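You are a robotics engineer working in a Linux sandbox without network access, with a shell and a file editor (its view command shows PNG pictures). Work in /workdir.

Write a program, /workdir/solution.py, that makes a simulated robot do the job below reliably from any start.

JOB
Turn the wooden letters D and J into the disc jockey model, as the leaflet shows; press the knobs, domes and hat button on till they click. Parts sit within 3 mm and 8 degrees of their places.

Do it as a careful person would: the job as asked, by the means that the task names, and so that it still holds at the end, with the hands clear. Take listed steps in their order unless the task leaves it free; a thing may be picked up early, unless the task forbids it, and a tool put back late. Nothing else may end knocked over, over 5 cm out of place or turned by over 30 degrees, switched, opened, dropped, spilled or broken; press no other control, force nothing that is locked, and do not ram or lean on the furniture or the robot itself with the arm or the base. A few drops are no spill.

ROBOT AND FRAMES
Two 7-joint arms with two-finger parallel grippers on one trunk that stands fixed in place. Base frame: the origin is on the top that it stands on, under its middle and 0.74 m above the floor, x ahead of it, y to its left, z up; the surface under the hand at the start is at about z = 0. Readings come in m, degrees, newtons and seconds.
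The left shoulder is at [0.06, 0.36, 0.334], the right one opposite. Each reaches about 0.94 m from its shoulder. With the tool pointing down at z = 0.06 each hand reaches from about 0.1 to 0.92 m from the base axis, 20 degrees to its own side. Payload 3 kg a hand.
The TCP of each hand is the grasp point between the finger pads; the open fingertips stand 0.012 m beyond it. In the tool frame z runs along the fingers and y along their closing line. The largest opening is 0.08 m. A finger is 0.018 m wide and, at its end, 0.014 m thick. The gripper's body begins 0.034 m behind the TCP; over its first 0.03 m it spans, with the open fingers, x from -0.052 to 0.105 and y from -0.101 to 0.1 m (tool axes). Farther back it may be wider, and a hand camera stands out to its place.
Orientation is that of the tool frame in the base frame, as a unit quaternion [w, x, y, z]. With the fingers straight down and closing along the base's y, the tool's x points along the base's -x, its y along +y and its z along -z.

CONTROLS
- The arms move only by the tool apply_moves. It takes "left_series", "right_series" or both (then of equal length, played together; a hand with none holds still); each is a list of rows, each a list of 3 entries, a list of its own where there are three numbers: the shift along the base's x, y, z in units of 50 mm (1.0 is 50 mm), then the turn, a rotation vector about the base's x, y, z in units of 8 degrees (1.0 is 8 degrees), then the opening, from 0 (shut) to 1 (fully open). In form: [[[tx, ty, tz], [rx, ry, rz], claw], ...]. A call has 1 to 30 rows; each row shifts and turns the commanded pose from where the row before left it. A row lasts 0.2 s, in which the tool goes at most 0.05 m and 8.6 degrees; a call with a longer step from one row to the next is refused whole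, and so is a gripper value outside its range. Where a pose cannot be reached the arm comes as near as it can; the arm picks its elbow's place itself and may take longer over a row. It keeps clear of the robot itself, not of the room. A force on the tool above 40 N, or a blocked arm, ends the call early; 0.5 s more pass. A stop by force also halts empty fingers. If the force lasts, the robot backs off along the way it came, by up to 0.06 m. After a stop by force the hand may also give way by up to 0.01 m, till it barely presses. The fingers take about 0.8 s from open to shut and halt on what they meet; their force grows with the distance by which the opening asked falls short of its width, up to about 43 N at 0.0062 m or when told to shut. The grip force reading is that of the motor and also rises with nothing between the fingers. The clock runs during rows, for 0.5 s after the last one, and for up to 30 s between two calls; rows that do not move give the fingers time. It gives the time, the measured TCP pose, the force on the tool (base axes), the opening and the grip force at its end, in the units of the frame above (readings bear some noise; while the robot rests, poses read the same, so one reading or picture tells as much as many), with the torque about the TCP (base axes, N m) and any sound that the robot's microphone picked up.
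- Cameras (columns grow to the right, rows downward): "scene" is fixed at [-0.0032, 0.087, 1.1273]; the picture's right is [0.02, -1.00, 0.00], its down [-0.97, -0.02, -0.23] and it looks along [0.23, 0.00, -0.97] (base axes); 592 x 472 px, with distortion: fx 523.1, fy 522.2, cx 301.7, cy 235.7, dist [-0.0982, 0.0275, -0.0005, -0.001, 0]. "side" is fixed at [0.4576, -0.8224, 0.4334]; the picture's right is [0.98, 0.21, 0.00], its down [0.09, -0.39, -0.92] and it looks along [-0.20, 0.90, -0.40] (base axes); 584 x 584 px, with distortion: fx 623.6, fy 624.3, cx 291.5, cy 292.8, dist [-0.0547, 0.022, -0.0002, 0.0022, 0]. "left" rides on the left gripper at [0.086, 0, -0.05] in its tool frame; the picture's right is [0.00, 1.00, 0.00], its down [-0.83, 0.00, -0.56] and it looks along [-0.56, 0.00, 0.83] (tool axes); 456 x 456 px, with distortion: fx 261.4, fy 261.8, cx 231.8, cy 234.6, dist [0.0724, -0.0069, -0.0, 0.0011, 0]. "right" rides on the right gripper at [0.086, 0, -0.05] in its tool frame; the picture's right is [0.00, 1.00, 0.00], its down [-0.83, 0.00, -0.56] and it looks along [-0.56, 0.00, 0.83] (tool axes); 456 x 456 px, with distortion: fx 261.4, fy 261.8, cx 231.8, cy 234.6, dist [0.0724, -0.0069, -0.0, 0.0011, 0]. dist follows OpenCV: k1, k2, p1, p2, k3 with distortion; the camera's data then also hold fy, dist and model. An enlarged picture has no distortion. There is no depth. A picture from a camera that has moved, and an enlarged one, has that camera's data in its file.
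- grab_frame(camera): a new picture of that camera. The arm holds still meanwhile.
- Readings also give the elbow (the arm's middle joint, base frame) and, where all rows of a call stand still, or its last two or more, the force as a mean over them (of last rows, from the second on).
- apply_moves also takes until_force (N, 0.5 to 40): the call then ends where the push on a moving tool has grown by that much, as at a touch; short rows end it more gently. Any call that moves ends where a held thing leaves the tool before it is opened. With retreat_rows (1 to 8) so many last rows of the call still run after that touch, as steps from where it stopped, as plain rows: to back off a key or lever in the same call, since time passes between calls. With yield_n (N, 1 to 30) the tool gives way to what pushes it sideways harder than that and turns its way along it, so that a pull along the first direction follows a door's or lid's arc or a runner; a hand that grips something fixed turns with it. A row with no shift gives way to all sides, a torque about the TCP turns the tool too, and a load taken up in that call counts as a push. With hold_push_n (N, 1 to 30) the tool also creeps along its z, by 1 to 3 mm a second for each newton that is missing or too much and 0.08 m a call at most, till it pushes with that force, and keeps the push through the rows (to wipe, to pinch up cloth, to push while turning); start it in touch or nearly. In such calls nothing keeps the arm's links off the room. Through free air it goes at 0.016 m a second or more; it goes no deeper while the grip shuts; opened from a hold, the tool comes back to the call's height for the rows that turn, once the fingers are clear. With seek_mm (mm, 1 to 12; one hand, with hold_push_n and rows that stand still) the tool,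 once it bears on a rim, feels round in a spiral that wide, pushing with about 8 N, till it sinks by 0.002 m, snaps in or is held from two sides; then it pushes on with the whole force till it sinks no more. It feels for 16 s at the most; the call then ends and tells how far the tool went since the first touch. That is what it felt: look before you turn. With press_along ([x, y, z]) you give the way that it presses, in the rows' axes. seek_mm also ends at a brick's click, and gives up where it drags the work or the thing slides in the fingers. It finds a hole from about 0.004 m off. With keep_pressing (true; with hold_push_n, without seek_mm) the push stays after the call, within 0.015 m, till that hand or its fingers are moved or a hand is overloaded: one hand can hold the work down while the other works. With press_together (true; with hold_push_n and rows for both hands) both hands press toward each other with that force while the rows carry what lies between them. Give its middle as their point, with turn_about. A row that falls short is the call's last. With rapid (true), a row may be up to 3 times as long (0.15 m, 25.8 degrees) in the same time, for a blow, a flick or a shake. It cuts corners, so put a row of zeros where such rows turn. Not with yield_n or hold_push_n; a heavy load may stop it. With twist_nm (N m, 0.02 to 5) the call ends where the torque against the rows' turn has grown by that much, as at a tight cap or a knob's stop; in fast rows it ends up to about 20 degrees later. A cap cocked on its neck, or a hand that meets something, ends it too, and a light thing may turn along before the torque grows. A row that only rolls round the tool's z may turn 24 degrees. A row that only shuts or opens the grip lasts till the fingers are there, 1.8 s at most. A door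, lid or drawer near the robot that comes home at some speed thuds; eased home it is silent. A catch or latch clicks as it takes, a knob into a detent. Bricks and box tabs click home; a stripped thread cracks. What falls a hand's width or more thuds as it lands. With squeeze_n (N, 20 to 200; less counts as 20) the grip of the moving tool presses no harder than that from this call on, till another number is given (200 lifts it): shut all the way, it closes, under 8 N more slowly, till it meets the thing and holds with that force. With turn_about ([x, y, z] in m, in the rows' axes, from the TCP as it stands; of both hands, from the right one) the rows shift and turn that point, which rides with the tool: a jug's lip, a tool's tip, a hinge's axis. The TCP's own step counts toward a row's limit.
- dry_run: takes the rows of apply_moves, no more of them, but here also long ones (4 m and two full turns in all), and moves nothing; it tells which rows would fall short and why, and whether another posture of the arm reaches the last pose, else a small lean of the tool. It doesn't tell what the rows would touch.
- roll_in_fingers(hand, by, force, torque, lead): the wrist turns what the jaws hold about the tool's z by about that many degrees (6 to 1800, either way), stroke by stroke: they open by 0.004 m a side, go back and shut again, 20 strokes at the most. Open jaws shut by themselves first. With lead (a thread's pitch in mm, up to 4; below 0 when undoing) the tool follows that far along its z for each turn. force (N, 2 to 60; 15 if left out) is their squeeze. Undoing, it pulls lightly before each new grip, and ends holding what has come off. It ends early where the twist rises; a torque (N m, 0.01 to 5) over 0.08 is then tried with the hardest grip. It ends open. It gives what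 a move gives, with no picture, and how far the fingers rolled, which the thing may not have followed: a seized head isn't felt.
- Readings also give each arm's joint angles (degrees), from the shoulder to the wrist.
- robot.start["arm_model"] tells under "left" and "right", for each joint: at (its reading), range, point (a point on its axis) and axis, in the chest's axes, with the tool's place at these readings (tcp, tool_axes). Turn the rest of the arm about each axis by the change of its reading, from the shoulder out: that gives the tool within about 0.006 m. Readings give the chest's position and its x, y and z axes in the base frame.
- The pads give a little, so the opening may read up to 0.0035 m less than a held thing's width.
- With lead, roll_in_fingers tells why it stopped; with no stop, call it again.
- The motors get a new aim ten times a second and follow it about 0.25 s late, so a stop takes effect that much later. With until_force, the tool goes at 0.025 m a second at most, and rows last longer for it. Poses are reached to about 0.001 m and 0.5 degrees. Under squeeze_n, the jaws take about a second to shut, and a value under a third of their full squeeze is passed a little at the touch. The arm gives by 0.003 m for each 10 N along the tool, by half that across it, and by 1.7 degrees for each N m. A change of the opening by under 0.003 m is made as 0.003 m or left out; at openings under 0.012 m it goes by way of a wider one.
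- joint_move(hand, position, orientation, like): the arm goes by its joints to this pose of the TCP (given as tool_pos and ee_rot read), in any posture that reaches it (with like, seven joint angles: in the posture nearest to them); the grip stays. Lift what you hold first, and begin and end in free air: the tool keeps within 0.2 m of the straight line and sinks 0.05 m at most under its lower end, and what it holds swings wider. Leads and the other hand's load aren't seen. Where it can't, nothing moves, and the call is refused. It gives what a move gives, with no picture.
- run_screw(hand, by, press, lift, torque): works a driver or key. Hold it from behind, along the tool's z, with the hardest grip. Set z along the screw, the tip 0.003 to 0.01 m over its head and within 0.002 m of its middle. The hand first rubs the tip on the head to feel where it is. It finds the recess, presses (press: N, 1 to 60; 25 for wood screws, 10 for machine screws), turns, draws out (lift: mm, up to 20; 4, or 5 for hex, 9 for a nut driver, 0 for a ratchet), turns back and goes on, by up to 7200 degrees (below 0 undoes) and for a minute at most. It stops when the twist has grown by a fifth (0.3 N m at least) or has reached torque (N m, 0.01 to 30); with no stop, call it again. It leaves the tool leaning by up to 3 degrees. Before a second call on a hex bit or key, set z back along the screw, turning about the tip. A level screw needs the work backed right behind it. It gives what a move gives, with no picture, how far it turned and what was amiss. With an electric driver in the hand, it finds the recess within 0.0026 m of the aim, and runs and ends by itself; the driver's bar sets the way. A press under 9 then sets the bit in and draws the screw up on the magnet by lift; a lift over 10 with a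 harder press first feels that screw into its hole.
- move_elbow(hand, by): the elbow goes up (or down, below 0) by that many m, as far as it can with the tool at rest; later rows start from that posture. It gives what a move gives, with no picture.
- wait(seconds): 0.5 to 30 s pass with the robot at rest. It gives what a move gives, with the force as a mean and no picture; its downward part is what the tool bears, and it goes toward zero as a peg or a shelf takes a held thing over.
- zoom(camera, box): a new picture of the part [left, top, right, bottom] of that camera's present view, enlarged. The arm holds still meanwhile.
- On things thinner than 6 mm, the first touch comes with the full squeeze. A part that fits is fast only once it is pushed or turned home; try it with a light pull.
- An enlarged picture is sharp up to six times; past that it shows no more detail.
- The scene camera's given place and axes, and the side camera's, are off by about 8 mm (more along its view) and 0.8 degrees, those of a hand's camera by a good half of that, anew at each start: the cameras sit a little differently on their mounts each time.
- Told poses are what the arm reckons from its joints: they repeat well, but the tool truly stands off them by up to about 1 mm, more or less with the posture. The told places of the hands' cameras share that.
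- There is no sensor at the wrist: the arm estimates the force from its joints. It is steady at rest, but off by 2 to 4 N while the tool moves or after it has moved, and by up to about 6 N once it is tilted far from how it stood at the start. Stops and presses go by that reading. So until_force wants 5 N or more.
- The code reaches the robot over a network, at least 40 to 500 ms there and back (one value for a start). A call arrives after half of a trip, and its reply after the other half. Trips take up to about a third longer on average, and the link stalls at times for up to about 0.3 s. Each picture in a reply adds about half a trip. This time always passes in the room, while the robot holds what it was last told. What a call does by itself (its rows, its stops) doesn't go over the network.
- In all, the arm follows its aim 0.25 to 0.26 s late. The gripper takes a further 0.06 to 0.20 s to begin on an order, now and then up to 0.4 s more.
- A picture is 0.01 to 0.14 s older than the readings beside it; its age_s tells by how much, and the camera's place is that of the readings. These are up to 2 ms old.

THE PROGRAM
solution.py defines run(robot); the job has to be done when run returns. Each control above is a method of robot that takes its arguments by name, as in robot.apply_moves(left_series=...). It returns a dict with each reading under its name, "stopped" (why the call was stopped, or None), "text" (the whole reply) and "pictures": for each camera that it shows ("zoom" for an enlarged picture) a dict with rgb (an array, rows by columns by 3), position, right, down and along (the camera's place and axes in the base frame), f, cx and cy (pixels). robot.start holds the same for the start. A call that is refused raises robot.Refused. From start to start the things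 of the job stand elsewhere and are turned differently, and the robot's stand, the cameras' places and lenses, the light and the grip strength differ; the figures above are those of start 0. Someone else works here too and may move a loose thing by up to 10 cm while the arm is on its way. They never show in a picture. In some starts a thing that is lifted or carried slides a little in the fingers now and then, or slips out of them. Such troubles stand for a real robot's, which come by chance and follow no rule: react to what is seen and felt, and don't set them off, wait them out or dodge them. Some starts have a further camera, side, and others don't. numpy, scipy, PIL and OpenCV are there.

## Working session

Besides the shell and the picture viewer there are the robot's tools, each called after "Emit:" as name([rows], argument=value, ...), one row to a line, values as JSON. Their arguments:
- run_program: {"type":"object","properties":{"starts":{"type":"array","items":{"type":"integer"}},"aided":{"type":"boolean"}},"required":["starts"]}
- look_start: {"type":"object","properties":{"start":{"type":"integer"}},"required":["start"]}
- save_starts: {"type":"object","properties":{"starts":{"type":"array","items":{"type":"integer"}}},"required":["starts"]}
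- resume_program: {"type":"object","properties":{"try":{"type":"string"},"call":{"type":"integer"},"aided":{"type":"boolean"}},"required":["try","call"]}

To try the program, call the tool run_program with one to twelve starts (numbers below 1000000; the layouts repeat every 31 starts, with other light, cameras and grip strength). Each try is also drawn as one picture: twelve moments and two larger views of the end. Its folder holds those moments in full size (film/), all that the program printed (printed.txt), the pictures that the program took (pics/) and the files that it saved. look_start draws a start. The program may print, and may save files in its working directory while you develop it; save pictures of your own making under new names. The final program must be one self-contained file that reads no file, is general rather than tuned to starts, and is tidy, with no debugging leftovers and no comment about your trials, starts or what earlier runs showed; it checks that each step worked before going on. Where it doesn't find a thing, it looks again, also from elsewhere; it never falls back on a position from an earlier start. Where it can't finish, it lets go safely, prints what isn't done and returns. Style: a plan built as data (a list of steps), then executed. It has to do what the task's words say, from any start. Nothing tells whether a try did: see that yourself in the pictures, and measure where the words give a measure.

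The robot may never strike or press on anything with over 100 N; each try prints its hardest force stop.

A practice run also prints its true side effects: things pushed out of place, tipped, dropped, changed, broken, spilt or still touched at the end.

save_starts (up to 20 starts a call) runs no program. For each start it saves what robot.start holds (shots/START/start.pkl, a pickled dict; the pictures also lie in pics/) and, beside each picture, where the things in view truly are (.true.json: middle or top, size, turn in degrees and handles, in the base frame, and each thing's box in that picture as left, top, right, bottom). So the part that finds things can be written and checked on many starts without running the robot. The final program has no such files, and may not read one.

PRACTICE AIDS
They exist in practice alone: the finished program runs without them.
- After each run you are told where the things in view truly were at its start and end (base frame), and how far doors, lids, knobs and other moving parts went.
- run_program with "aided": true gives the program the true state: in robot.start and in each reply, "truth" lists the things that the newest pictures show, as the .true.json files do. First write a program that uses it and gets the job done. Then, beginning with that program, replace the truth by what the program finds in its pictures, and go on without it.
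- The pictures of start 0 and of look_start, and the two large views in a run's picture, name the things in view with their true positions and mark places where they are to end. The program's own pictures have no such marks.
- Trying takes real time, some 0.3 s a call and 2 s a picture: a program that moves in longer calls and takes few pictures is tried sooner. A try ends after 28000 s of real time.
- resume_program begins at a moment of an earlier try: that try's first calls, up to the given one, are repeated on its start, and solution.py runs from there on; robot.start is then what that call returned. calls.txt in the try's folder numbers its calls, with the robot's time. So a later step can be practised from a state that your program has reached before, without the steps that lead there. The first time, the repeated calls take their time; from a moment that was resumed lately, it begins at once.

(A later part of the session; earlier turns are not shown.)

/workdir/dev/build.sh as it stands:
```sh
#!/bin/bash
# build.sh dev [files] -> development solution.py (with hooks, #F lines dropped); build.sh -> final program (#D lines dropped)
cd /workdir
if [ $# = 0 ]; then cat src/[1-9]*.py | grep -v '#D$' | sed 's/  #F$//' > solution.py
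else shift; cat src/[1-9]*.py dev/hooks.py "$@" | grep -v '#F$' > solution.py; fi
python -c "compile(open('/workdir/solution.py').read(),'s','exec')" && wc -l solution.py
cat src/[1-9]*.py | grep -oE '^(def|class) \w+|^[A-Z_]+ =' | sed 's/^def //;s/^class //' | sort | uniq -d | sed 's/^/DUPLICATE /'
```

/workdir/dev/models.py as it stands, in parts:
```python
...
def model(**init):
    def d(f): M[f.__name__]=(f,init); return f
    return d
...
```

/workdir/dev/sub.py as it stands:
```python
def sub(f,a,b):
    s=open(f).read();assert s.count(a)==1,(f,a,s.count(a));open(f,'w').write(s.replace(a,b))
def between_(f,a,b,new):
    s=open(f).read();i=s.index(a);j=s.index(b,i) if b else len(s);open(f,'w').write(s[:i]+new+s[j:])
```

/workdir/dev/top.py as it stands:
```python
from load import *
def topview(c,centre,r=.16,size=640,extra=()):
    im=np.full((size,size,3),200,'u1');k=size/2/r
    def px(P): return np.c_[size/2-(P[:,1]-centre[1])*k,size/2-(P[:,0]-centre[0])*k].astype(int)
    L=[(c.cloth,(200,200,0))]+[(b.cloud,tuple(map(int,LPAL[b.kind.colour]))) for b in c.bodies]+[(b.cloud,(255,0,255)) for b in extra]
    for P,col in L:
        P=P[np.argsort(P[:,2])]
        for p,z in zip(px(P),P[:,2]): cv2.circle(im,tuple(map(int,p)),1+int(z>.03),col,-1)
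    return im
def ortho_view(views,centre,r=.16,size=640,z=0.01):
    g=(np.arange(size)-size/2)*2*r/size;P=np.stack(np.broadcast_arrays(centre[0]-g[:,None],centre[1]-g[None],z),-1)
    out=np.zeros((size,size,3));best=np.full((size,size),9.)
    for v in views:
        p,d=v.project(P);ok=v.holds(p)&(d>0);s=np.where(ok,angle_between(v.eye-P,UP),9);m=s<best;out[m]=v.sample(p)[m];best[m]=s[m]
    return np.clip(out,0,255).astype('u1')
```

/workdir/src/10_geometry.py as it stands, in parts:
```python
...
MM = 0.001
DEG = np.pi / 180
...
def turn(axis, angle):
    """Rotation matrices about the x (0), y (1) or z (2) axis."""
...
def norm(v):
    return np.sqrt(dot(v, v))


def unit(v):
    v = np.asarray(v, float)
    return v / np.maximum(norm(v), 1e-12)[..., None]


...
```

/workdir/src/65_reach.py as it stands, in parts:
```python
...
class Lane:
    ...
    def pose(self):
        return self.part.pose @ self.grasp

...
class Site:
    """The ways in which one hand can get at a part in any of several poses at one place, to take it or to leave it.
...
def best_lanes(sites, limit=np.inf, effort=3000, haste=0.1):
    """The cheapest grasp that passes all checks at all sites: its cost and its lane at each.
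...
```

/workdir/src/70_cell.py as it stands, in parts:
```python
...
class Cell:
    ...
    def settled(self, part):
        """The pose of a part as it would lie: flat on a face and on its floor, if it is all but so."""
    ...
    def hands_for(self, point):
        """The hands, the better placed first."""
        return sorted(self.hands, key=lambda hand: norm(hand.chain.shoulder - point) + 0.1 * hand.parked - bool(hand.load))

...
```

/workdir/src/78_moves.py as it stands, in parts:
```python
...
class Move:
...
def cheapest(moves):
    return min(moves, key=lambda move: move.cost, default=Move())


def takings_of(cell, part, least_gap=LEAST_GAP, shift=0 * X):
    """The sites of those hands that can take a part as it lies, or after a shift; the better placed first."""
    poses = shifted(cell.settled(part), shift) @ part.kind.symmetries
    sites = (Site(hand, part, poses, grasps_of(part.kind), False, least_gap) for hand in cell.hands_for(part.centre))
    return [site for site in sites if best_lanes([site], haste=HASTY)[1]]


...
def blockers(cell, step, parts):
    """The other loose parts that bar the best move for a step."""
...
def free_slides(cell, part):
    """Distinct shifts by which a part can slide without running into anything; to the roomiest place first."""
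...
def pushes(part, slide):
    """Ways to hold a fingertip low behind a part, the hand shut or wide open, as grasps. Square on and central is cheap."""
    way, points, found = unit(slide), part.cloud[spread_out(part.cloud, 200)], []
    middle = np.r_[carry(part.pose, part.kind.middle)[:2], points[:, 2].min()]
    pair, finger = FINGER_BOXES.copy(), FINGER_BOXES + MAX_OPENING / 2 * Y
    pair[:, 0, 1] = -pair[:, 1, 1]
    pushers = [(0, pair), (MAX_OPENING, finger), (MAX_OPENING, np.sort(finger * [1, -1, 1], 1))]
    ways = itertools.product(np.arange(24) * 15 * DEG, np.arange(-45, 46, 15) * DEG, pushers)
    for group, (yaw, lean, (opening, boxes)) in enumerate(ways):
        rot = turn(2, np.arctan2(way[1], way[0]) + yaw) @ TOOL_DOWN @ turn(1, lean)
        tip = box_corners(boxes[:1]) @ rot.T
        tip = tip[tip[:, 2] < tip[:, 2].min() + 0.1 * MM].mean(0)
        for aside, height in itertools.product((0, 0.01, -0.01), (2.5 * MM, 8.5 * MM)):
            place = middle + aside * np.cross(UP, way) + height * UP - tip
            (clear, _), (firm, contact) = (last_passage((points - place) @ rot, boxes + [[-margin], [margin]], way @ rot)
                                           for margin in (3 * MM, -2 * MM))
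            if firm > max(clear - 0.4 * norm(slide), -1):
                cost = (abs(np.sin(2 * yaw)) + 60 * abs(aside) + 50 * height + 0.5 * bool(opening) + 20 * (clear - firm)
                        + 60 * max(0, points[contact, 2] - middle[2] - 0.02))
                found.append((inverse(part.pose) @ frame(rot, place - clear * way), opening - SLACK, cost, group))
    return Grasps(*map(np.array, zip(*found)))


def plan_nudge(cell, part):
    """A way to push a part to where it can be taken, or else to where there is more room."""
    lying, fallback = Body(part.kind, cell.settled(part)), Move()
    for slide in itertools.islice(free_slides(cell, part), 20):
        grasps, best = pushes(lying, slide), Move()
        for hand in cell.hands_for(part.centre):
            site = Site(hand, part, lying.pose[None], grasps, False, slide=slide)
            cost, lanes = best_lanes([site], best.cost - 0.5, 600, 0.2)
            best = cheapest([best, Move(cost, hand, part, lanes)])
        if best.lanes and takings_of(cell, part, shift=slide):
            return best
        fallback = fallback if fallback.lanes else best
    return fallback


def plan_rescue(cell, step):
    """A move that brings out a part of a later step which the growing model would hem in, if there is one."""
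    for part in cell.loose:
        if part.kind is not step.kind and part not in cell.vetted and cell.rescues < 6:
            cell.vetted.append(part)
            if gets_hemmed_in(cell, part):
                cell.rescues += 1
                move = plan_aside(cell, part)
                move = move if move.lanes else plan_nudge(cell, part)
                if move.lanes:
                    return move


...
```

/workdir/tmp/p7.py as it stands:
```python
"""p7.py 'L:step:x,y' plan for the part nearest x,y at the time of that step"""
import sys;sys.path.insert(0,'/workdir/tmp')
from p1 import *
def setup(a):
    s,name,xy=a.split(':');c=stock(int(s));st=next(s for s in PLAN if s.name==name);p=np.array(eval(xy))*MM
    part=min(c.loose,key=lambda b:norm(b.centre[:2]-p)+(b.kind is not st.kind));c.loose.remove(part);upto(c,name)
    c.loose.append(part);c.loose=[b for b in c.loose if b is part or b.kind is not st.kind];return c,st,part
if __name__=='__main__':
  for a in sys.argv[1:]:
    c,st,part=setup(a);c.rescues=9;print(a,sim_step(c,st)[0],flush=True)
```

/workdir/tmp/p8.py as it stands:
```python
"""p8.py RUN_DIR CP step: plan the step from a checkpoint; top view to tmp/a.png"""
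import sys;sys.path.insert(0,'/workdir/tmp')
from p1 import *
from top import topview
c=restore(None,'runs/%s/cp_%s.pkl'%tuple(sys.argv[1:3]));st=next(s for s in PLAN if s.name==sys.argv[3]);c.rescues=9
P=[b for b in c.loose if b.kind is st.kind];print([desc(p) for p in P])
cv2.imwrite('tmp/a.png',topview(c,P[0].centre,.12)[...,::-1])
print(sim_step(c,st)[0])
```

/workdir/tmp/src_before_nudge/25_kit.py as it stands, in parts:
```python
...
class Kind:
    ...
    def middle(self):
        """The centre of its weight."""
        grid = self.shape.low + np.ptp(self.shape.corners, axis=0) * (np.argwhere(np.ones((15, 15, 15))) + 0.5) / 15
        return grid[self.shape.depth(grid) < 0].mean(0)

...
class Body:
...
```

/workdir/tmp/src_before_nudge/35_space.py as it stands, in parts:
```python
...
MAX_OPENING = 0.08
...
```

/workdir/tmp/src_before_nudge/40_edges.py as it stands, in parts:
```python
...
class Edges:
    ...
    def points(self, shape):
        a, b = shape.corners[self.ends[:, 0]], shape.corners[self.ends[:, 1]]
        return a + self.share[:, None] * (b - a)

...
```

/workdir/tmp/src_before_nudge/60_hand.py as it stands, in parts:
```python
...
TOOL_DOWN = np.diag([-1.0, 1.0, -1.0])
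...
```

```bash
cd /workdir; cat tmp/o1.txt | cut -c1-300|tail -8; cat > tmp/p9.py <<'EOF'
"""p9.py 'L:step:x,y' [early]: list slides"""
import sys;sys.path.insert(0,'/workdir/tmp')
from p7 import *
c,st,part=setup(sys.argv[1])
if len(sys.argv)>2: c.model=c.model[:1]
lying=Body(part.kind,c.settled(part))
for slide in itertools.islice(free_slides(c,part),20):
    g=pushes(lying,slide);t=time.time();o=[]
    for h in c.hands:
        s=Site(h,part,lying.pose[None],g,False,slide=slide);n0=np.isfinite(s.costs).sum()
        cost,l=best_lanes([s],np.inf,600,.2);o.append('%s n%d left%d hand-ok%d cost %.1f'%(h.side[0],n0,np.isfinite(s.costs).sum(),len(s.lanes),cost))
    print((slide/MM).round(),len(g.poses),o,[s.hand.side for s in takings_of(c,part,shift=slide)],'%.0fs'%(time.time()-t),flush=True)
EOF
timeout 500 python tmp/p9.py '8:right record:197,341' e; cat src/30_arm.py | sed -n 1,50p
```

```text
layout 8 384s
  left desk leg | RESCUE | NUDGE RECORD(197,341,4.7)y-92 r 4.2 w72 15 [15. 26.  0.] | (372,540,36.8)y121 l 1.3 w24 30/30 139s
  right record NONE (209,363,4.7)y-92 15s
  mixer | (191,633,14.4)y-100^9 l 5.5 w28 6/15 | (380,-60,16.5)y90 r 0.9 w48 0/0 56s
  trousers | (535,-96,11.9)y95^90 r 5.1 w38 15/15 | (560,-185,12.0)y180^90 r 2.0 w38 45/45 58s
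  raised arm | HEAD(189,152,31.1)y-163 r 3.3 w20 0/0 | (88,115,8.9)y-82^90 r 6.7 w13 4/4 | (183,7,8.3)y161^90 r 2.9 w10 45/45 67s
  right speaker | (570,529,35.0)y-124 l 4.6 w44 0/0 | (340,-80,41.0)y30 r 1.4 w40 30/30 4s
[ 16. -58.   0.] 1512 ['l n196 left0 hand-ok35 cost inf', 'r n158 left0 hand-ok29 cost inf'] ['right'] 8s
[ 15. -26.   0.] 1498 ['l n174 left0 hand-ok44 cost inf', 'r n145 left0 hand-ok30 cost inf'] ['right'] 6s
[ -0. -75.   0.] 1512 ['l n201 left0 hand-ok31 cost inf', 'r n169 left0 hand-ok28 cost inf'] ['right'] 9s
[15. 26.  0.] 1476 ['l n196 left0 hand-ok59 cost inf', 'r n229 left6 hand-ok59 cost 4.2'] [] 4s
[ -0. -30.   0.] 1494 ['l n199 left0 hand-ok66 cost inf', 'r n169 left5 hand-ok49 cost 3.8'] [] 11s
[ 0. 30.  0.] 1504 ['l n247 left0 hand-ok79 cost inf', 'r n300 left32 hand-ok68 cost 3.7'] [] 8s
[-12. -43.   0.] 1512 ['l n214 left0 hand-ok46 cost inf', 'r n181 left1 hand-ok44 cost 4.5'] [] 11s
[-15. -26.   0.] 1510 ['l n226 left0 hand-ok55 cost inf', 'r n188 left0 hand-ok51 cost inf'] [] 9s
[ -27. -101.    0.] 1512 ['l n214 left0 hand-ok12 cost inf', 'r n181 left0 hand-ok12 cost inf'] ['right'] 6s
[-15.  26.   0.] 1512 ['l n278 left0 hand-ok64 cost inf', 'r n305 left3 hand-ok66 cost 4.2'] [] 9s
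[-30. -52.   0.] 1512 ['l n226 left0 hand-ok34 cost inf', 'r n188 left0 hand-ok33 cost inf'] [] 7s
[-26. -15.   0.] 1486 ['l n114 left0 hand-ok10 cost inf', 'r n91 left0 hand-ok10 cost inf'] [] 3s
[-22.  39.   0.] 1512 ['l n278 left0 hand-ok39 cost inf', 'r n305 left0 hand-ok39 cost inf'] [] 5s
[-26.  15.   0.] 1492 ['l n109 left0 hand-ok5 cost inf', 'r n101 left0 hand-ok6 cost inf'] [] 1s
[-30.   0.   0.] 1502 ['l n20 left0 hand-ok0 cost inf', 'r n11 left0 hand-ok0 cost inf'] [] 0s
[-39. -23.   0.] 1512 ['l n114 left0 hand-ok6 cost inf', 'r n91 left0 hand-ok6 cost inf'] [] 1s
[-53. -53.   0.] 1512 ['l n189 left0 hand-ok10 cost inf', 'r n159 left0 hand-ok10 cost inf'] [] 2s
[-37.  65.   0.] 1512 ['l n278 left0 hand-ok10 cost inf', 'r n305 left0 hand-ok10 cost inf'] [] 3s
[-39.  22.   0.] 1512 ['l n109 left0 hand-ok5 cost inf', 'r n101 left0 hand-ok5 cost inf'] [] 1s
[-74. -74.   0.] 1512 ['l n189 left0 hand-ok4 cost inf', 'r n159 left0 hand-ok4 cost inf'] [] 2s

# ----------------------------------------------------------------------------
# Kinematics and the robot's own shape
# ----------------------------------------------------------------------------

UPPER_ARM, FOREARM, ELBOW_OFFSET, WRIST_OFFSET, TOOL_LENGTH = 0.316, 0.384, 0.0825, 0.088, 0.207
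LINKS = [frame(turn(0, twist * DEG), turn(0, twist * DEG) @ [a, 0, d]) for a, d, twist in (
    (0, 0, 0), (0, 0, -90), (0, UPPER_ARM, 90), (ELBOW_OFFSET, 0, 90),
    (-ELBOW_OFFSET, FOREARM, -90), (0, 0, 90), (WRIST_OFFSET, 0, 90))]
TOOL = frame(turn(2, np.pi), [0, 0, TOOL_LENGTH])
CAMERA_MOUNT = frame(turn(1, -34.23 * DEG) @ turn(2, 90 * DEG), [0.0863, 0, -0.0507])

# Balls (link, x, y, z, radius) that cover an arm; link 0 is its foot and link 8 the tool.
BALLS = np.array([
    (0, 0, 0, -0.29, 0.078), (0, -0.075, 0, -0.29, 0.08), (0, 0, 0, -0.21, 0.064),
    (1, 0, 0, -0.16, 0.06), (1, 0, -0.02, -0.1, 0.062), (1, 0, -0.04, -0.04, 0.062), (1, 0, -0.075, 0, 0.06),
    (2, 0, 0, 0.025, 0.06), (2, 0, 0, 0.075, 0.06), (2, 0, -0.06, 0.035, 0.06), (2, 0, -0.115, 0.01, 0.06),
    (2, 0, -0.17, 0, 0.06), (3, 0, 0, -0.1, 0.06), (3, 0.03, 0.015, -0.05, 0.06), (3, 0.08, 0.02, 0, 0.056),
    (3, 0.08, 0.062, 0, 0.056), (4, 0, 0, 0.02, 0.056), (4, 0, 0, 0.062, 0.056), (4, -0.05, 0.045, 0.02, 0.06),
    (4, -0.082, 0.095, 0, 0.06), (5, 0, 0, -0.225, 0.06), (5, 0, 0.03, -0.185, 0.052), (5, 0, 0.07, -0.14, 0.037),
    (5, 0, 0.085, -0.1, 0.035), (5, 0, 0.09, -0.055, 0.038), (5, 0, 0.08, 0, 0.053), (5, 0, 0.035, 0, 0.053),
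    (6, 0, 0, 0.005, 0.053), (6, 0.045, 0.01, 0, 0.05), (6, 0.088, 0.04, 0, 0.05), (6, 0.088, -0.01, 0, 0.05),
    (8, 0, 0, -0.13, 0.05), (8, 0.058, 0, -0.122, 0.032), (8, 0, -0.058, -0.122, 0.032)]
    + [(8, 0, y, -0.08, 0.035) for y in (-0.075, -0.038, 0, 0.038, 0.075)]
    + [(8, 0, y, -0.052, 0.026) for y in (-0.084, -0.056, -0.028, 0, 0.028, 0.056, 0.084)]
    + [(8, 0.093, 0, -0.06, 0.022), (8, 0.05, 0, -0.078, 0.018), (8, -0.038, 0, -0.063, 0.027)])
BALL_LINK, BALL_RADIUS = BALLS[:, 0].astype(int), BALLS[:, 4]
ON_HAND = (BALL_LINK == 8) & (BALLS[:, 3] > -0.1)
ON_SHOULDER = (BALL_LINK < 2) | ((BALL_LINK == 2) & (norm(BALLS[:, 1:4]) < 0.1))
BERTH = np.where(BALL_LINK == 0, 0.009, 0)  # the controller keeps further off a foot
SELF_PAIRS = (((BALL_LINK[:, None] <= 2) & (BALL_LINK >= 5)) | ((BALL_LINK[:, None] <= 4) & (BALL_LINK == 8))
              | ((BALL_LINK[:, None] == 5) & (BALLS[:, None, 3] < -0.09) & ON_HAND))


class Chain:
    """One seven-joint arm: poses from joint angles, and joint angles from poses."""

    def __init__(self, side, start):
        model = start['arm_model'][side]
        mirror = -1 if side == 'left' else 1
        self.signs = np.array([mirror, 1, mirror, -1, mirror, -1, mirror]) * DEG
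        self.zero = np.array([0, 0, 0, 0, 0, np.pi, 0])
        ends = np.array([self.from_reading(end) for end in np.transpose(model['range'])])
        self.low, self.high = ends.min(0), ends.max(0)
        self.shoulder = np.array(start['chest position']) + model['point'][0]
        self.rest = np.array([0, -0.3, 0, -2.0, 0, 1.7, 0])

    def from_reading(self, degrees):
        return np.asarray(degrees) * self.signs + self.zero
```

```bash
cd /workdir; cat > /tmp/ed.py <<'EOF'
from sub import *
f='src/78_moves.py'
sub(f,'''    pushers = [(0, pair), (MAX_OPENING, finger), (MAX_OPENING, np.sort(finger * [1, -1, 1], 1))]
''','''    pushers = [(0, pair, 0)] + [(MAX_OPENING, np.sort(finger * [1, side, 1], 1), side * roll * DEG)
                                for side in (1, -1) for roll in (0, 15)]
''')
sub(f,"(opening, boxes)) in enumerate(ways)","(opening, boxes, roll)) in enumerate(ways)")
sub(f,"+ yaw) @ TOOL_DOWN @ turn(1, lean)\n","+ yaw) @ TOOL_DOWN @ turn(1, lean) @ turn(0, roll)\n")
sub(f,"+ 60 * max(0, points[contact, 2] - middle[2] - 0.02))","+ 2 * abs(roll) + 60 * max(0, points[contact, 2] - middle[2] - 0.02))")
sub(f,"[6::3])","[SHORT_SLIDE // 5::3])") if 0 else 0
between_(f,"def plan_nudge","def plan_rescue",'''def plan_slide(cell, part, slide):
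    """The best way to push a part by a given shift."""
    lying = Body(part.kind, cell.settled(part))
    grasps, best = pushes(lying, slide), Move()
    for hand in cell.hands_for(part.centre):
        cost, lanes = best_lanes([Site(hand, part, lying.pose[None], grasps, False, slide=slide)], best.cost - 0.5, 800, 0.2)
        best = cheapest([best, Move(cost, hand, part, lanes)])
    return best


def plan_nudge(cell, part):
    """A way to push a part to where it can be taken; else the first stretch of such a way, or any way at all."""
    def slides():
        stretches, others = [], []
        for slide in itertools.islice(free_slides(cell, part), 16):
            if takings_of(cell, part, shift=slide):
                yield slide
                stretches += [0.03 * unit(slide)] * int(norm(slide) > 0.04)
            else:
                others.append(slide)
        yield from stretches + others

    return next((move for slide in slides() if (move := plan_slide(cell, part, slide)).lanes), Move())


''')
EOF
PYTHONPATH=dev python /tmp/ed.py; cat tmp/o1.txt | cut -c1-400|tail -8; timeout 500 python tmp/p9.py '8:right record:197,341' e | head -8; timeout 300 python tmp/p7.py '8:right record:197,341'
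```

```text
layout 8 384s
  left desk leg | RESCUE | NUDGE RECORD(197,341,4.7)y-92 r 4.2 w72 15 [15. 26.  0.] | (372,540,36.8)y121 l 1.3 w24 30/30 139s
  right record NONE (209,363,4.7)y-92 15s
  mixer | (191,633,14.4)y-100^9 l 5.5 w28 6/15 | (380,-60,16.5)y90 r 0.9 w48 0/0 56s
  trousers | (535,-96,11.9)y95^90 r 5.1 w38 15/15 | (560,-185,12.0)y180^90 r 2.0 w38 45/45 58s
  raised arm | HEAD(189,152,31.1)y-163 r 3.3 w20 0/0 | (88,115,8.9)y-82^90 r 6.7 w13 4/4 | (183,7,8.3)y161^90 r 2.9 w10 45/45 67s
  right speaker | (570,529,35.0)y-124 l 4.6 w44 0/0 | (340,-80,41.0)y30 r 1.4 w40 30/30 4s
[ 16. -58.   0.] 2520 ['l n484 left4 hand-ok120 cost inf', 'r n407 left1 hand-ok100 cost 5.4'] ['right'] 10s
[ 15. -26.   0.] 2410 ['l n354 left0 hand-ok104 cost inf', 'r n320 left0 hand-ok88 cost inf'] ['right'] 7s
[ -0. -75.   0.] 2520 ['l n550 left52 hand-ok102 cost inf', 'r n488 left3 hand-ok115 cost inf'] ['right'] 11s
[15. 26.  0.] 2382 ['l n436 left0 hand-ok145 cost inf', 'r n530 left99 hand-ok107 cost 4.2'] [] 6s
[ -0. -30.   0.] 2396 ['l n508 left49 hand-ok141 cost inf', 'r n479 left146 hand-ok91 cost 3.8'] [] 12s
[ 0. 30.  0.] 2394 ['l n584 left133 hand-ok149 cost inf', 'r n715 left284 hand-ok117 cost 3.7'] [] 9s
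[-12. -43.   0.] 2516 ['l n626 left133 hand-ok107 cost inf', 'r n550 left66 hand-ok115 cost inf'] [] 12s
[-15. -26.   0.] 2422 ['l n582 left101 hand-ok119 cost inf', 'r n522 left137 hand-ok94 cost 3.9'] [] 9s
8:right record:197,341  NONE (197,341,4.7)y-92 45sTraceback (most recent call last):
  File "/workdir/tmp/p9.py", line 12, in <module>
    print((slide/MM).round(),len(g.poses),o,[s.hand.side for s in takings_of(c,part,shift=slide)],'%.0fs'%(time.time()-t),flush=True)
    ~~~~~^^^^^^^^^^^^^^^^^^^^^^^^^^^^^^^^^^^^^^^^^^^^^^^^^^^^^^^^^^^^^^^^^^^^^^^^^^^^^^^^^^^^^^^^^^^^^^^^^^^^^^^^^^^^^^^^^^^^^^^^^^^^
BrokenPipeError: [Errno 32] Broken pipe
Exception ignored on flushing sys.stdout:
BrokenPipeError: [Errno 32] Broken pipe
```

```bash
cd /workdir; pkill -f tmp/p1.py; cat tmp/o1.txt | cut -c1-400|tail -n +8; dev/build.sh dev
```

```text
3151 solution.py
```

Emit:
run_program(starts=[70,51,62,43,44,36,48,59])

```text
start 70: the program ran to its end; ended at 1961 s after 1114 calls; force stops 1, the hardest at 40 N; side effects: none; picture: runs/033_start70/film.png
truly, at the start (base frame, m): model stage middle [0.319, 0.243, 0.015], turned -88.0 degrees; toy speaker middle [0.265, 0.707, 0.035], turned 70.0 degrees; desk leg middle [0.401, 0.687, 0.031], turned 129.0 degrees; toy record middle [0.197, 0.341, 0.005], turned -1.0 degrees; toy speaker middle [0.57, 0.529, 0.035], turned -124.0 degrees; desk leg middle [0.372, 0.54, 0.037], turned -90.0 degrees; toy record middle [0.411, 0.62, 0.011], turned -105.0 degrees; desk top middle [0.305, 0.552, 0.015], turned -90.0 degrees; mixer block middle [0.191, 0.633, 0.014], turned 80.0 degrees; trouser block middle [0.535, -0.096, 0.012], turned -85.0 degrees; shirt block middle [0.259, -0.076, 0.03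], turned -89.0 degrees; reaching arm middle [0.14, -0.125, 0.006], turned 15.0 degrees; raised arm middle [0.088, 0.115, 0.008], turned -82.0 degrees; j-shaped head middle [0.189, 0.153, 0.031], turned -163.0 degrees; d-shaped hat middle [0.298, -0.03, 0.031], turned -97.0 degrees; toy headphones middle [0.381, -0.214, 0.029], turned 157.0 degrees
truly, at the end (base frame, m): model stage middle [0.319, 0.244, 0.015], turned -88.0 degrees; toy speaker middle [0.346, 0.341, 0.053], turned -88.0 degrees; desk leg middle [0.276, 0.285, 0.049], turned 0.0 degrees; toy record middle [0.184, 0.317, 0.005], turned -21.0 degrees; toy speaker middle [0.353, 0.149, 0.053], turned -88.0 degrees; desk leg middle [0.279, 0.199, 0.049], turned -111.0 degrees; toy record middle [0.276, 0.285, 0.073], turned 134.0 degrees; desk top middle [0.278, 0.242, 0.067], turned -88.0 degrees; mixer block middle [0.278, 0.241, 0.079], turned -88.0 degrees; trouser block middle [0.344, 0.245, 0.046], turned 92.0 degrees; shirt block middle [0.344, 0.244, 0.088], turned -87.0 degrees; reaching arm middle [0.32, 0.278, 0.093], turned -87.0 degrees; raised arm middle [0.346, 0.205, 0.11], turned -87.0 degrees; j-shaped head middle [0.344, 0.245, 0.134], turned -87.0 degrees; d-shaped hat middle [0.344, 0.245, 0.182], turned -87.0 degrees; toy headphones middle [0.344, 0.245, 0.164], turned 94.0 degrees
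left desk leg: the right arm finds no way there
desk top: the left arm finds no way there
desk top: the left arm finds no way there
left record: the left arm finds no way there
right record: there is no way to take the part
right record: there is no way to take the part
right record: there is no way to take the part
right record: there is no way to take the part
reaching arm: the left hand met something
left dome: a part has slipped out of the left hand
left dome: the left arm finds no way there
right record: there is no way to take the part
Not done: right record

start 51: the program ran to its end; ended at 2876 s after 1484 calls; force stops 0; side effects: none; picture: runs/033_start51/film.png
truly, at the start (base frame, m): model stage middle [0.284, 0.07, 0.015], turned -90.0 degrees; toy speaker middle [0.337, 0.439, 0.041], turned -48.0 degrees; desk leg middle [0.556, 0.478, 0.031], turned 137.0 degrees; toy record middle [0.271, 0.585, 0.005], turned -11.0 degrees; toy speaker middle [0.424, 0.376, 0.041], turned 179.0 degrees; desk leg middle [0.257, 0.3, 0.037], turned 58.0 degrees; toy record middle [0.24, 0.244, 0.011], turned -19.0 degrees; desk top middle [0.255, 0.402, 0.015], turned -90.0 degrees; mixer block middle [0.146, 0.185, 0.011], turned -24.0 degrees; trouser block middle [0.472, -0.232, 0.028], turned 97.0 degrees; shirt block middle [0.194, -0.184, 0.03], turned -163.0 degrees; reaching arm middle [0.185, -0.248, 0.012], turned -55.0 degrees; raised arm middle [0.621, -0.206, 0.008], turned 114.0 degrees; j-shaped head middle [0.227, -0.112, 0.037], turned 24.0 degrees; d-shaped hat middle [0.268, -0.195, 0.031], turned -90.0 degrees; toy headphones middle [0.461, -0.079, 0.029], turned 100.0 degrees
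truly, at the end (base frame, m): model stage middle [0.285, 0.071, 0.015], turned -90.0 degrees; toy speaker middle [0.315, 0.167, 0.053], turned -90.0 degrees; desk leg middle [0.242, 0.113, 0.049], turned -53.0 degrees; toy record middle [0.242, 0.027, 0.073], turned -171.0 degrees; toy speaker middle [0.314, -0.025, 0.053], turned -90.0 degrees; desk leg middle [0.243, 0.027, 0.049], turned 99.0 degrees; toy record middle [0.242, 0.113, 0.073], turned -122.0 degrees; desk top middle [0.242, 0.07, 0.067], turned 90.0 degrees; mixer block middle [0.242, 0.07, 0.079], turned -89.0 degrees; trouser block middle [0.309, 0.071, 0.046], turned -90.0 degrees; shirt block middle [0.309, 0.071, 0.088], turned -90.0 degrees; reaching arm middle [0.286, 0.105, 0.093], turned -90.0 degrees; raised arm middle [0.309, 0.031, 0.11], turned -90.0 degrees; j-shaped head middle [0.309, 0.071, 0.134], turned -90.0 degrees; d-shaped hat middle [0.31, 0.071, 0.182], turned -90.0 degrees; toy headphones middle [0.31, 0.071, 0.164], turned -90.0 degrees
mixer: the model is not where it was
front knob: the right arm finds no way there
front knob: the right arm finds no way there
front knob: the right arm finds no way there
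front knob: the right arm finds no way there
front knob: the right arm finds no way there
front knob: the right arm finds no way there
front knob: the right arm finds no way there
raised arm: there is no way to take the part
hat button: the part does not go home
hat button: the part does not go home
hat button: the part does not go home
hat button: the part does not go home
hat button: the part does not go home
hat button: the part does not go home
left speaker: the model is not where it was
right speaker: the model is not where it was
right speaker: the model is not where it was
The disc jockey model is complete.

start 62: the program ran to its end; ended at 1762 s after 975 calls; force stops 0; side effects: none; picture: runs/033_start62/film.png
truly, at the start (base frame, m): model stage middle [0.222, 0.082, 0.015], turned -26.0 degrees; toy speaker middle [0.39, 0.457, 0.041], turned 105.0 degrees; desk leg middle [0.283, 0.243, 0.037], turned 120.0 degrees; toy speaker middle [0.442, 0.349, 0.039], turned -103.0 degrees; desk leg middle [0.321, 0.306, 0.037], turned 165.0 degrees; toy record middle [0.163, 0.524, 0.005], turned -62.0 degrees; desk top middle [0.255, 0.402, 0.015], turned -90.0 degrees; mixer block middle [0.524, 0.419, 0.011], turned 15.0 degrees; trouser block middle [0.413, -0.029, 0.028], turned 65.0 degrees; shirt block middle [0.208, -0.218, 0.03], turned 88.0 degrees; reaching arm middle [0.206, -0.285, 0.012], turned -90.0 degrees; raised arm middle [0.485, -0.145, 0.008], turned -124.0 degrees; j-shaped head middle [0.233, -0.34, 0.031], turned 13.0 degrees; d-shaped hat middle [0.338, -0.216, 0.031], turned 145.0 degrees; toy headphones middle [0.427, -0.324, 0.013], turned -97.0 degrees; mixer knob middle [0.218, 0.301, 0.014],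 turned -38.0 degrees
truly, at the end (base frame, m): model stage middle [0.222, 0.081, 0.015], turned -26.0 degrees; toy speaker middle [0.149, 0.15, 0.053], turned -26.0 degrees; desk leg middle [0.165, 0.062, 0.049], turned 104.0 degrees; toy record middle [0.243, 0.025, 0.073], turned -37.0 degrees; toy speaker middle [0.321, 0.067, 0.053], turned -26.0 degrees; desk leg middle [0.243, 0.025, 0.049], turned 158.0 degrees; toy record middle [0.165, 0.063, 0.073], turned -129.0 degrees; desk top middle [0.204, 0.044, 0.067], turned 154.0 degrees; mixer block middle [0.204, 0.044, 0.079], turned 154.0 degrees; trouser block middle [0.233, 0.103, 0.046], turned -26.0 degrees; shirt block middle [0.233, 0.103, 0.088], turned -27.0 degrees; reaching arm middle [0.192, 0.098, 0.093], turned -27.0 degrees; raised arm middle [0.269, 0.086, 0.11], turned -27.0 degrees; j-shaped head middle [0.233, 0.103, 0.134], turned -27.0 degrees; d-shaped hat middle [0.233, 0.103, 0.182], turned -30.0 degrees; toy headphones middle [0.233, 0.103, 0.164], turned 150.0 degrees
left record: the part is not where it was
The disc jockey model is complete.

start 43: the program ran to its end; ended at 2069 s after 1126 calls; force stops 0; side effects: none; picture: runs/033_start43/film.png
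truly, at the start (base frame, m): model stage middle [0.289, 0.072, 0.015], turned -88.0 degrees; toy speaker middle [0.518, 0.432, 0.035], turned 66.0 degrees; desk leg middle [0.407, 0.36, 0.037], turned 106.0 degrees; toy record middle [0.173, 0.433, 0.011], turned 170.0 degrees; toy speaker middle [0.15, 0.178, 0.035], turned -94.0 degrees; desk leg middle [0.322, 0.39, 0.037], turned -90.0 degrees; toy record middle [0.477, 0.514, 0.005], turned -119.0 degrees; desk top middle [0.255, 0.402, 0.015], turned -90.0 degrees; mixer block middle [0.126, 0.541, 0.011], turned 5.0 degrees; trouser block middle [0.092, -0.075, 0.028], turned -34.0 degrees; shirt block middle [0.2, -0.273, 0.03], turned -1.0 degrees; reaching arm middle [0.215, -0.33, 0.01], turned 71.0 degrees; raised arm middle [0.52, -0.205, 0.008], turned -172.0 degrees; j-shaped head middle [0.289, -0.286, 0.037], turned 168.0 degrees; d-shaped hat middle [0.249, -0.164, 0.031], turned -49.0 degrees; toy headphones middle [0.391, -0.279, 0.037], turned 142.0 degrees
truly, at the end (base frame, m): model stage middle [0.289, 0.073, 0.015], turned -88.0 degrees; toy speaker middle [0.316, 0.17, 0.053], turned -88.0 degrees; desk leg middle [0.246, 0.114, 0.049], turned 47.0 degrees; toy record middle [0.249, 0.028, 0.073], turned 145.0 degrees; toy speaker middle [0.323, -0.022, 0.053], turned -88.0 degrees; desk leg middle [0.249, 0.028, 0.049], turned -104.0 degrees; toy record middle [0.246, 0.114, 0.073], turned -39.0 degrees; desk top middle [0.247, 0.072, 0.067], turned 92.0 degrees; mixer block middle [0.247, 0.072, 0.079], turned -88.0 degrees; trouser block middle [0.313, 0.073, 0.046], turned -87.0 degrees; shirt block middle [0.313, 0.073, 0.088], turned -87.0 degrees; reaching arm middle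 [0.189, -0.399, 0.006], turned 145.0 degrees; raised arm middle [0.316, 0.034, 0.11], turned -87.0 degrees; j-shaped head middle [0.314, 0.073, 0.134], turned -87.0 degrees; d-shaped hat middle [0.314, 0.073, 0.182], turned -87.0 degrees; toy headphones middle [0.314, 0.074, 0.164], turned 93.0 degrees
left record: the left arm finds no way there
reaching arm: the left arm finds no way there
reaching arm: the left arm finds no way there
reaching arm: there is no way to take the part
reaching arm: the left arm finds no way there
reaching arm: the left arm finds no way there
reaching arm: the left arm finds no way there
reaching arm: there is no way to take the part
headphones: the part does not go home
headphones: the part does not go home
reaching arm: there is no way to take the part
Not done: reaching arm

start 44: the program ran to its end; ended at 2801 s after 1279 calls; force stops 0; side effects: none; picture: runs/033_start44/film.png
truly, at the start (base frame, m): model stage middle [0.339, 0.122, 0.015], turned 172.0 degrees; toy speaker middle [0.486, 0.471, 0.039], turned -88.0 degrees; desk leg middle [0.46, 0.529, 0.031], turned -58.0 degrees; toy record middle [0.233, 0.364, 0.011], turned 89.0 degrees; toy speaker middle [0.529, 0.334, 0.035], turned -170.0 degrees; desk leg middle [0.386, 0.369, 0.037], turned -134.0 degrees; desk top middle [0.305, 0.402, 0.015], turned -90.0 degrees; mixer block middle [0.44, 0.394, 0.017], turned -27.0 degrees; trouser block middle [0.423, -0.016, 0.028], turned -25.0 degrees; shirt block middle [0.177, -0.28, 0.012], turned 86.0 degrees; reaching arm middle [0.27, -0.286, 0.012], turned -51.0 degrees; raised arm middle [0.332, -0.046, 0.008], turned -130.0 degrees; j-shaped head middle [0.246, -0.03, 0.031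], turned 33.0 degrees; d-shaped hat middle [0.357, -0.204, 0.031], turned -94.0 degrees; toy headphones middle [0.513, -0.356, 0.011], turned -142.0 degrees; mixer knob middle [0.378, 0.556, 0.008], turned -161.0 degrees
truly, at the end (base frame, m): model stage middle [0.338, 0.121, 0.015], turned 173.0 degrees; toy speaker middle [0.239, 0.104, 0.053], turned 173.0 degrees; desk leg middle [0.301, 0.168, 0.049], turned -132.0 degrees; toy record middle [0.386, 0.157, 0.073], turned 30.0 degrees; toy speaker middle [0.43, 0.079, 0.053], turned 172.0 degrees; desk leg middle [0.386, 0.157, 0.049], turned -127.0 degrees; toy record middle [0.301, 0.168, 0.073], turned -171.0 degrees; desk top middle [0.344, 0.163, 0.067], turned 172.0 degrees; mixer block middle [0.344, 0.163, 0.079], turned -7.0 degrees; trouser block middle [0.335, 0.098, 0.046], turned -7.0 degrees; shirt block middle [0.177, -0.28, 0.012], turned 86.0 degrees; reaching arm middle [0.27, -0.286, 0.012], turned -51.0 degrees; raised arm middle [0.332, -0.046, 0.008], turned -130.0 degrees; j-shaped head middle [0.246, -0.03, 0.031], turned 33.0 degrees; d-shaped hat middle [0.357, -0.204, 0.031], turned -94.0 degrees; toy headphones middle [0.513, -0.356, 0.011], turned -142.0 degrees
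desk top: the part or the model has shifted
rear knob: a part has slipped out of the left hand
trousers: a part has slipped out of the left hand
shirt: the left arm finds no way there
shirt: the left arm finds no way there
shirt: the left arm finds no way there
shirt: the left arm finds no way there
shirt: the left arm finds no way there
shirt: the left arm finds no way there
shirt: the left arm finds no way there
shirt: the left arm finds no way there
shirt: the left arm finds no way there
shirt: the left arm finds no way there
shirt: the left arm finds no way there
shirt: the left arm finds no way there
shirt: the left arm finds no way there
shirt: the left arm finds no way there
shirt: the left arm finds no way there
shirt: the left arm finds no way there
left dome: the part is not where it was
shirt: the left arm finds no way there
shirt: the left arm finds no way there
shirt: the left arm finds no way there
shirt: the left arm finds no way there
shirt: the left arm finds no way there
shirt: the left arm finds no way there
shirt: the left arm finds no way there
shirt: the left arm finds no way there
Not done: shirt, reaching arm, raised arm, J head, D hat, headphones, hat button

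start 36: the program ran to its end; ended at 1375 s after 798 calls; force stops 0; side effects: none; picture: runs/033_start36/film.png
truly, at the start (base frame, m): model stage middle [0.291, 0.12, 0.015], turned -88.0 degrees; toy speaker middle [0.32, 0.591, 0.035], turned 88.0 degrees; desk leg middle [0.389, 0.332, 0.037], turned 8.0 degrees; toy record middle [0.206, 0.589, 0.005], turned -127.0 degrees; toy speaker middle [0.201, 0.288, 0.04], turned -3.0 degrees; desk leg middle [0.407, 0.441, 0.037], turned 99.0 degrees; toy record middle [0.551, 0.494, 0.005], turned -127.0 degrees; desk top middle [0.278, 0.415, 0.015], turned -1.0 degrees; mixer block middle [0.105, 0.57, 0.011], turned 152.0 degrees; trouser block middle [0.114, -0.003, 0.028], turned -37.0 degrees; shirt block middle [0.242, -0.156, 0.03], turned -92.0 degrees; reaching arm middle [0.254, -0.236, 0.012], turned -92.0 degrees; raised arm middle [0.502, -0.255, 0.008], turned -92.0 degrees; j-shaped head middle [0.363, -0.263, 0.037], turned -3.0 degrees; d-shaped hat middle [0.371, -0.193, 0.031], turned -142.0 degrees; toy headphones middle [0.524, -0.191, 0.011], turned 63.0 degrees
truly, at the end (base frame, m): model stage middle [0.291, 0.12, 0.015], turned -88.0 degrees; toy speaker middle [0.318, 0.217, 0.053], turned -88.0 degrees; desk leg middle [0.25, 0.076, 0.049], turned -49.0 degrees; toy record middle [0.25, 0.076, 0.073], turned 146.0 degrees; toy speaker middle [0.323, 0.025, 0.053], turned -88.0 degrees; desk leg middle [0.247, 0.162, 0.049], turned 23.0 degrees; toy record middle [0.247, 0.162, 0.073], turned -76.0 degrees; desk top middle [0.248, 0.119, 0.067], turned -89.0 degrees; mixer block middle [0.248, 0.119, 0.079], turned -89.0 degrees; trouser block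 middle [0.315, 0.121, 0.046], turned -90.0 degrees; shirt block middle [0.315, 0.121, 0.088], turned -91.0 degrees; reaching arm middle [0.293, 0.156, 0.093], turned -91.0 degrees; raised arm middle [0.314, 0.081, 0.11], turned -91.0 degrees; j-shaped head middle [0.315, 0.122, 0.134], turned -91.0 degrees; d-shaped hat middle [0.315, 0.122, 0.182], turned -90.0 degrees; toy headphones middle [0.315, 0.122, 0.164], turned 90.0 degrees
left record: the part is not where it was
The disc jockey model is complete.

start 48: the program ran to its end; ended at 1653 s after 954 calls; force stops 0; side effects: none; picture: runs/033_start48/film.png
truly, at the start (base frame, m): model stage middle [0.287, 0.233, 0.015], turned -158.0 degrees; toy speaker middle [0.526, 0.531, 0.035], turned 101.0 degrees; desk leg middle [0.247, 0.548, 0.037], turned -119.0 degrees; toy record middle [0.067, 0.637, 0.005], turned 8.0 degrees; toy speaker middle [0.531, 0.675, 0.035], turned 23.0 degrees; desk leg middle [0.361, 0.569, 0.037], turned -27.0 degrees; toy record middle [0.438, 0.466, 0.011], turned -4.0 degrees; desk top middle [0.305, 0.552, 0.015], turned -90.0 degrees; mixer block middle [0.439, 0.726, 0.011], turned 119.0 degrees; trouser block middle [0.469, 0.107, 0.028], turned -88.0 degrees; shirt block middle [0.102, -0.123, 0.024], turned -47.0 degrees; reaching arm middle [0.259, -0.172, 0.01], turned -107.0 degrees; raised arm middle [0.367, 0.097, 0.008], turned -30.0 degrees; j-shaped head middle [0.463, -0.01, 0.037], turned 155.0 degrees; d-shaped hat middle [0.28, -0.116, 0.031], turned -3.0 degrees; toy headphones middle [0.454, -0.114, 0.041], turned 97.0 degrees
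truly, at the end (base frame, m): model stage middle [0.287, 0.234, 0.015], turned -158.0 degrees; toy speaker middle [0.209, 0.17, 0.053], turned -158.0 degrees; desk leg middle [0.232, 0.256, 0.049], turned 150.0 degrees; toy record middle [0.232, 0.256, 0.073], turned -102.0 degrees; toy speaker middle [0.388, 0.242, 0.053], turned -158.0 degrees; desk leg middle [0.312, 0.289, 0.049], turned -96.0 degrees; toy record middle [0.312, 0.288, 0.073], turned -11.0 degrees; desk top middle [0.272, 0.272, 0.067], turned -158.0 degrees; mixer block middle [0.272, 0.272, 0.079], turned 22.0 degrees; trouser block middle [0.296, 0.211, 0.046], turned 22.0 degrees; shirt block middle [0.296, 0.211, 0.088], turned 22.0 degrees; reaching arm middle [0.319, 0.245, 0.093], turned -158.0 degrees; raised arm middle [0.259, 0.196, 0.11], turned -158.0 degrees; j-shaped head middle [0.296, 0.211, 0.134], turned -157.0 degrees; d-shaped hat middle [0.296, 0.211, 0.182], turned 23.0 degrees; toy headphones middle [0.296, 0.211, 0.164], turned -157.0 degrees
left record: the part is not where it was
raised arm: the part does not go home
raised arm: the part does not go home
headphones: the part does not go home
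headphones: the part does not go home
The disc jockey model is complete.

start 59: the program ran to its end; ended at 1542 s after 872 calls; force stops 0; side effects: none; picture: runs/033_start59/film.png
truly, at the start (base frame, m): model stage middle [0.282, 0.101, 0.015], turned -177.0 degrees; toy speaker middle [0.389, 0.539, 0.035], turned 129.0 degrees; desk leg middle [0.199, 0.547, 0.031], turned 114.0 degrees; toy record middle [0.144, 0.26, 0.011], turned 11.0 degrees; toy speaker middle [0.395, 0.289, 0.041], turned 53.0 degrees; desk leg middle [0.323, 0.303, 0.037], turned -158.0 degrees; toy record middle [0.129, 0.552, 0.005], turned -112.0 degrees; desk top middle [0.228, 0.416, 0.015], turned 107.0 degrees; mixer block middle [0.478, 0.395, 0.011], turned -28.0 degrees; trouser block middle [0.281, -0.128, 0.034], turned 121.0 degrees; shirt block middle [0.19, -0.205, 0.03], turned -90.0 degrees; reaching arm middle [0.205, -0.285, 0.012], turned -90.0 degrees; raised arm middle [0.35, -0.019, 0.008], turned 127.0 degrees; j-shaped head middle [0.201, -0.047, 0.031], turned 31.0 degrees; d-shaped hat middle [0.257, -0.24, 0.031], turned -179.0 degrees; toy headphones middle [0.426, -0.197, 0.039], turned 18.0 degrees
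truly, at the end (base frame, m): model stage middle [0.281, 0.101, 0.015], turned -177.0 degrees; toy speaker middle [0.187, 0.067, 0.053], turned -177.0 degrees; desk leg middle [0.237, 0.141, 0.049], turned -9.0 degrees; toy record middle [0.237, 0.141, 0.073], turned 73.0 degrees; toy speaker middle [0.379, 0.076, 0.053], turned -178.0 degrees; desk leg middle [0.323, 0.145, 0.049], turned -161.0 degrees; toy record middle [0.323, 0.145, 0.073], turned 121.0 degrees; desk top middle [0.28, 0.143, 0.067], turned -177.0 degrees; mixer block middle [0.28, 0.143, 0.079], turned 2.0 degrees; trouser block middle [0.283, 0.077, 0.046], turned 3.0 degrees; shirt block middle [0.283, 0.077, 0.088], turned 4.0 degrees; reaching arm middle [0.316, 0.102, 0.093], turned -176.0 degrees; raised arm middle [0.243, 0.075, 0.11], turned -176.0 degrees; j-shaped head middle [0.283, 0.077, 0.134], turned -177.0 degrees; d-shaped hat middle [0.284, 0.078, 0.182], turned 3.0 degrees; toy headphones middle [0.284, 0.078, 0.164], turned -177.0 degrees
desk top: a part has slipped out of the left hand
desk top: the part or the model has shifted
desk top: the left arm finds no way there
mixer: the left arm finds no way there
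The disc jockey model is complete.
```

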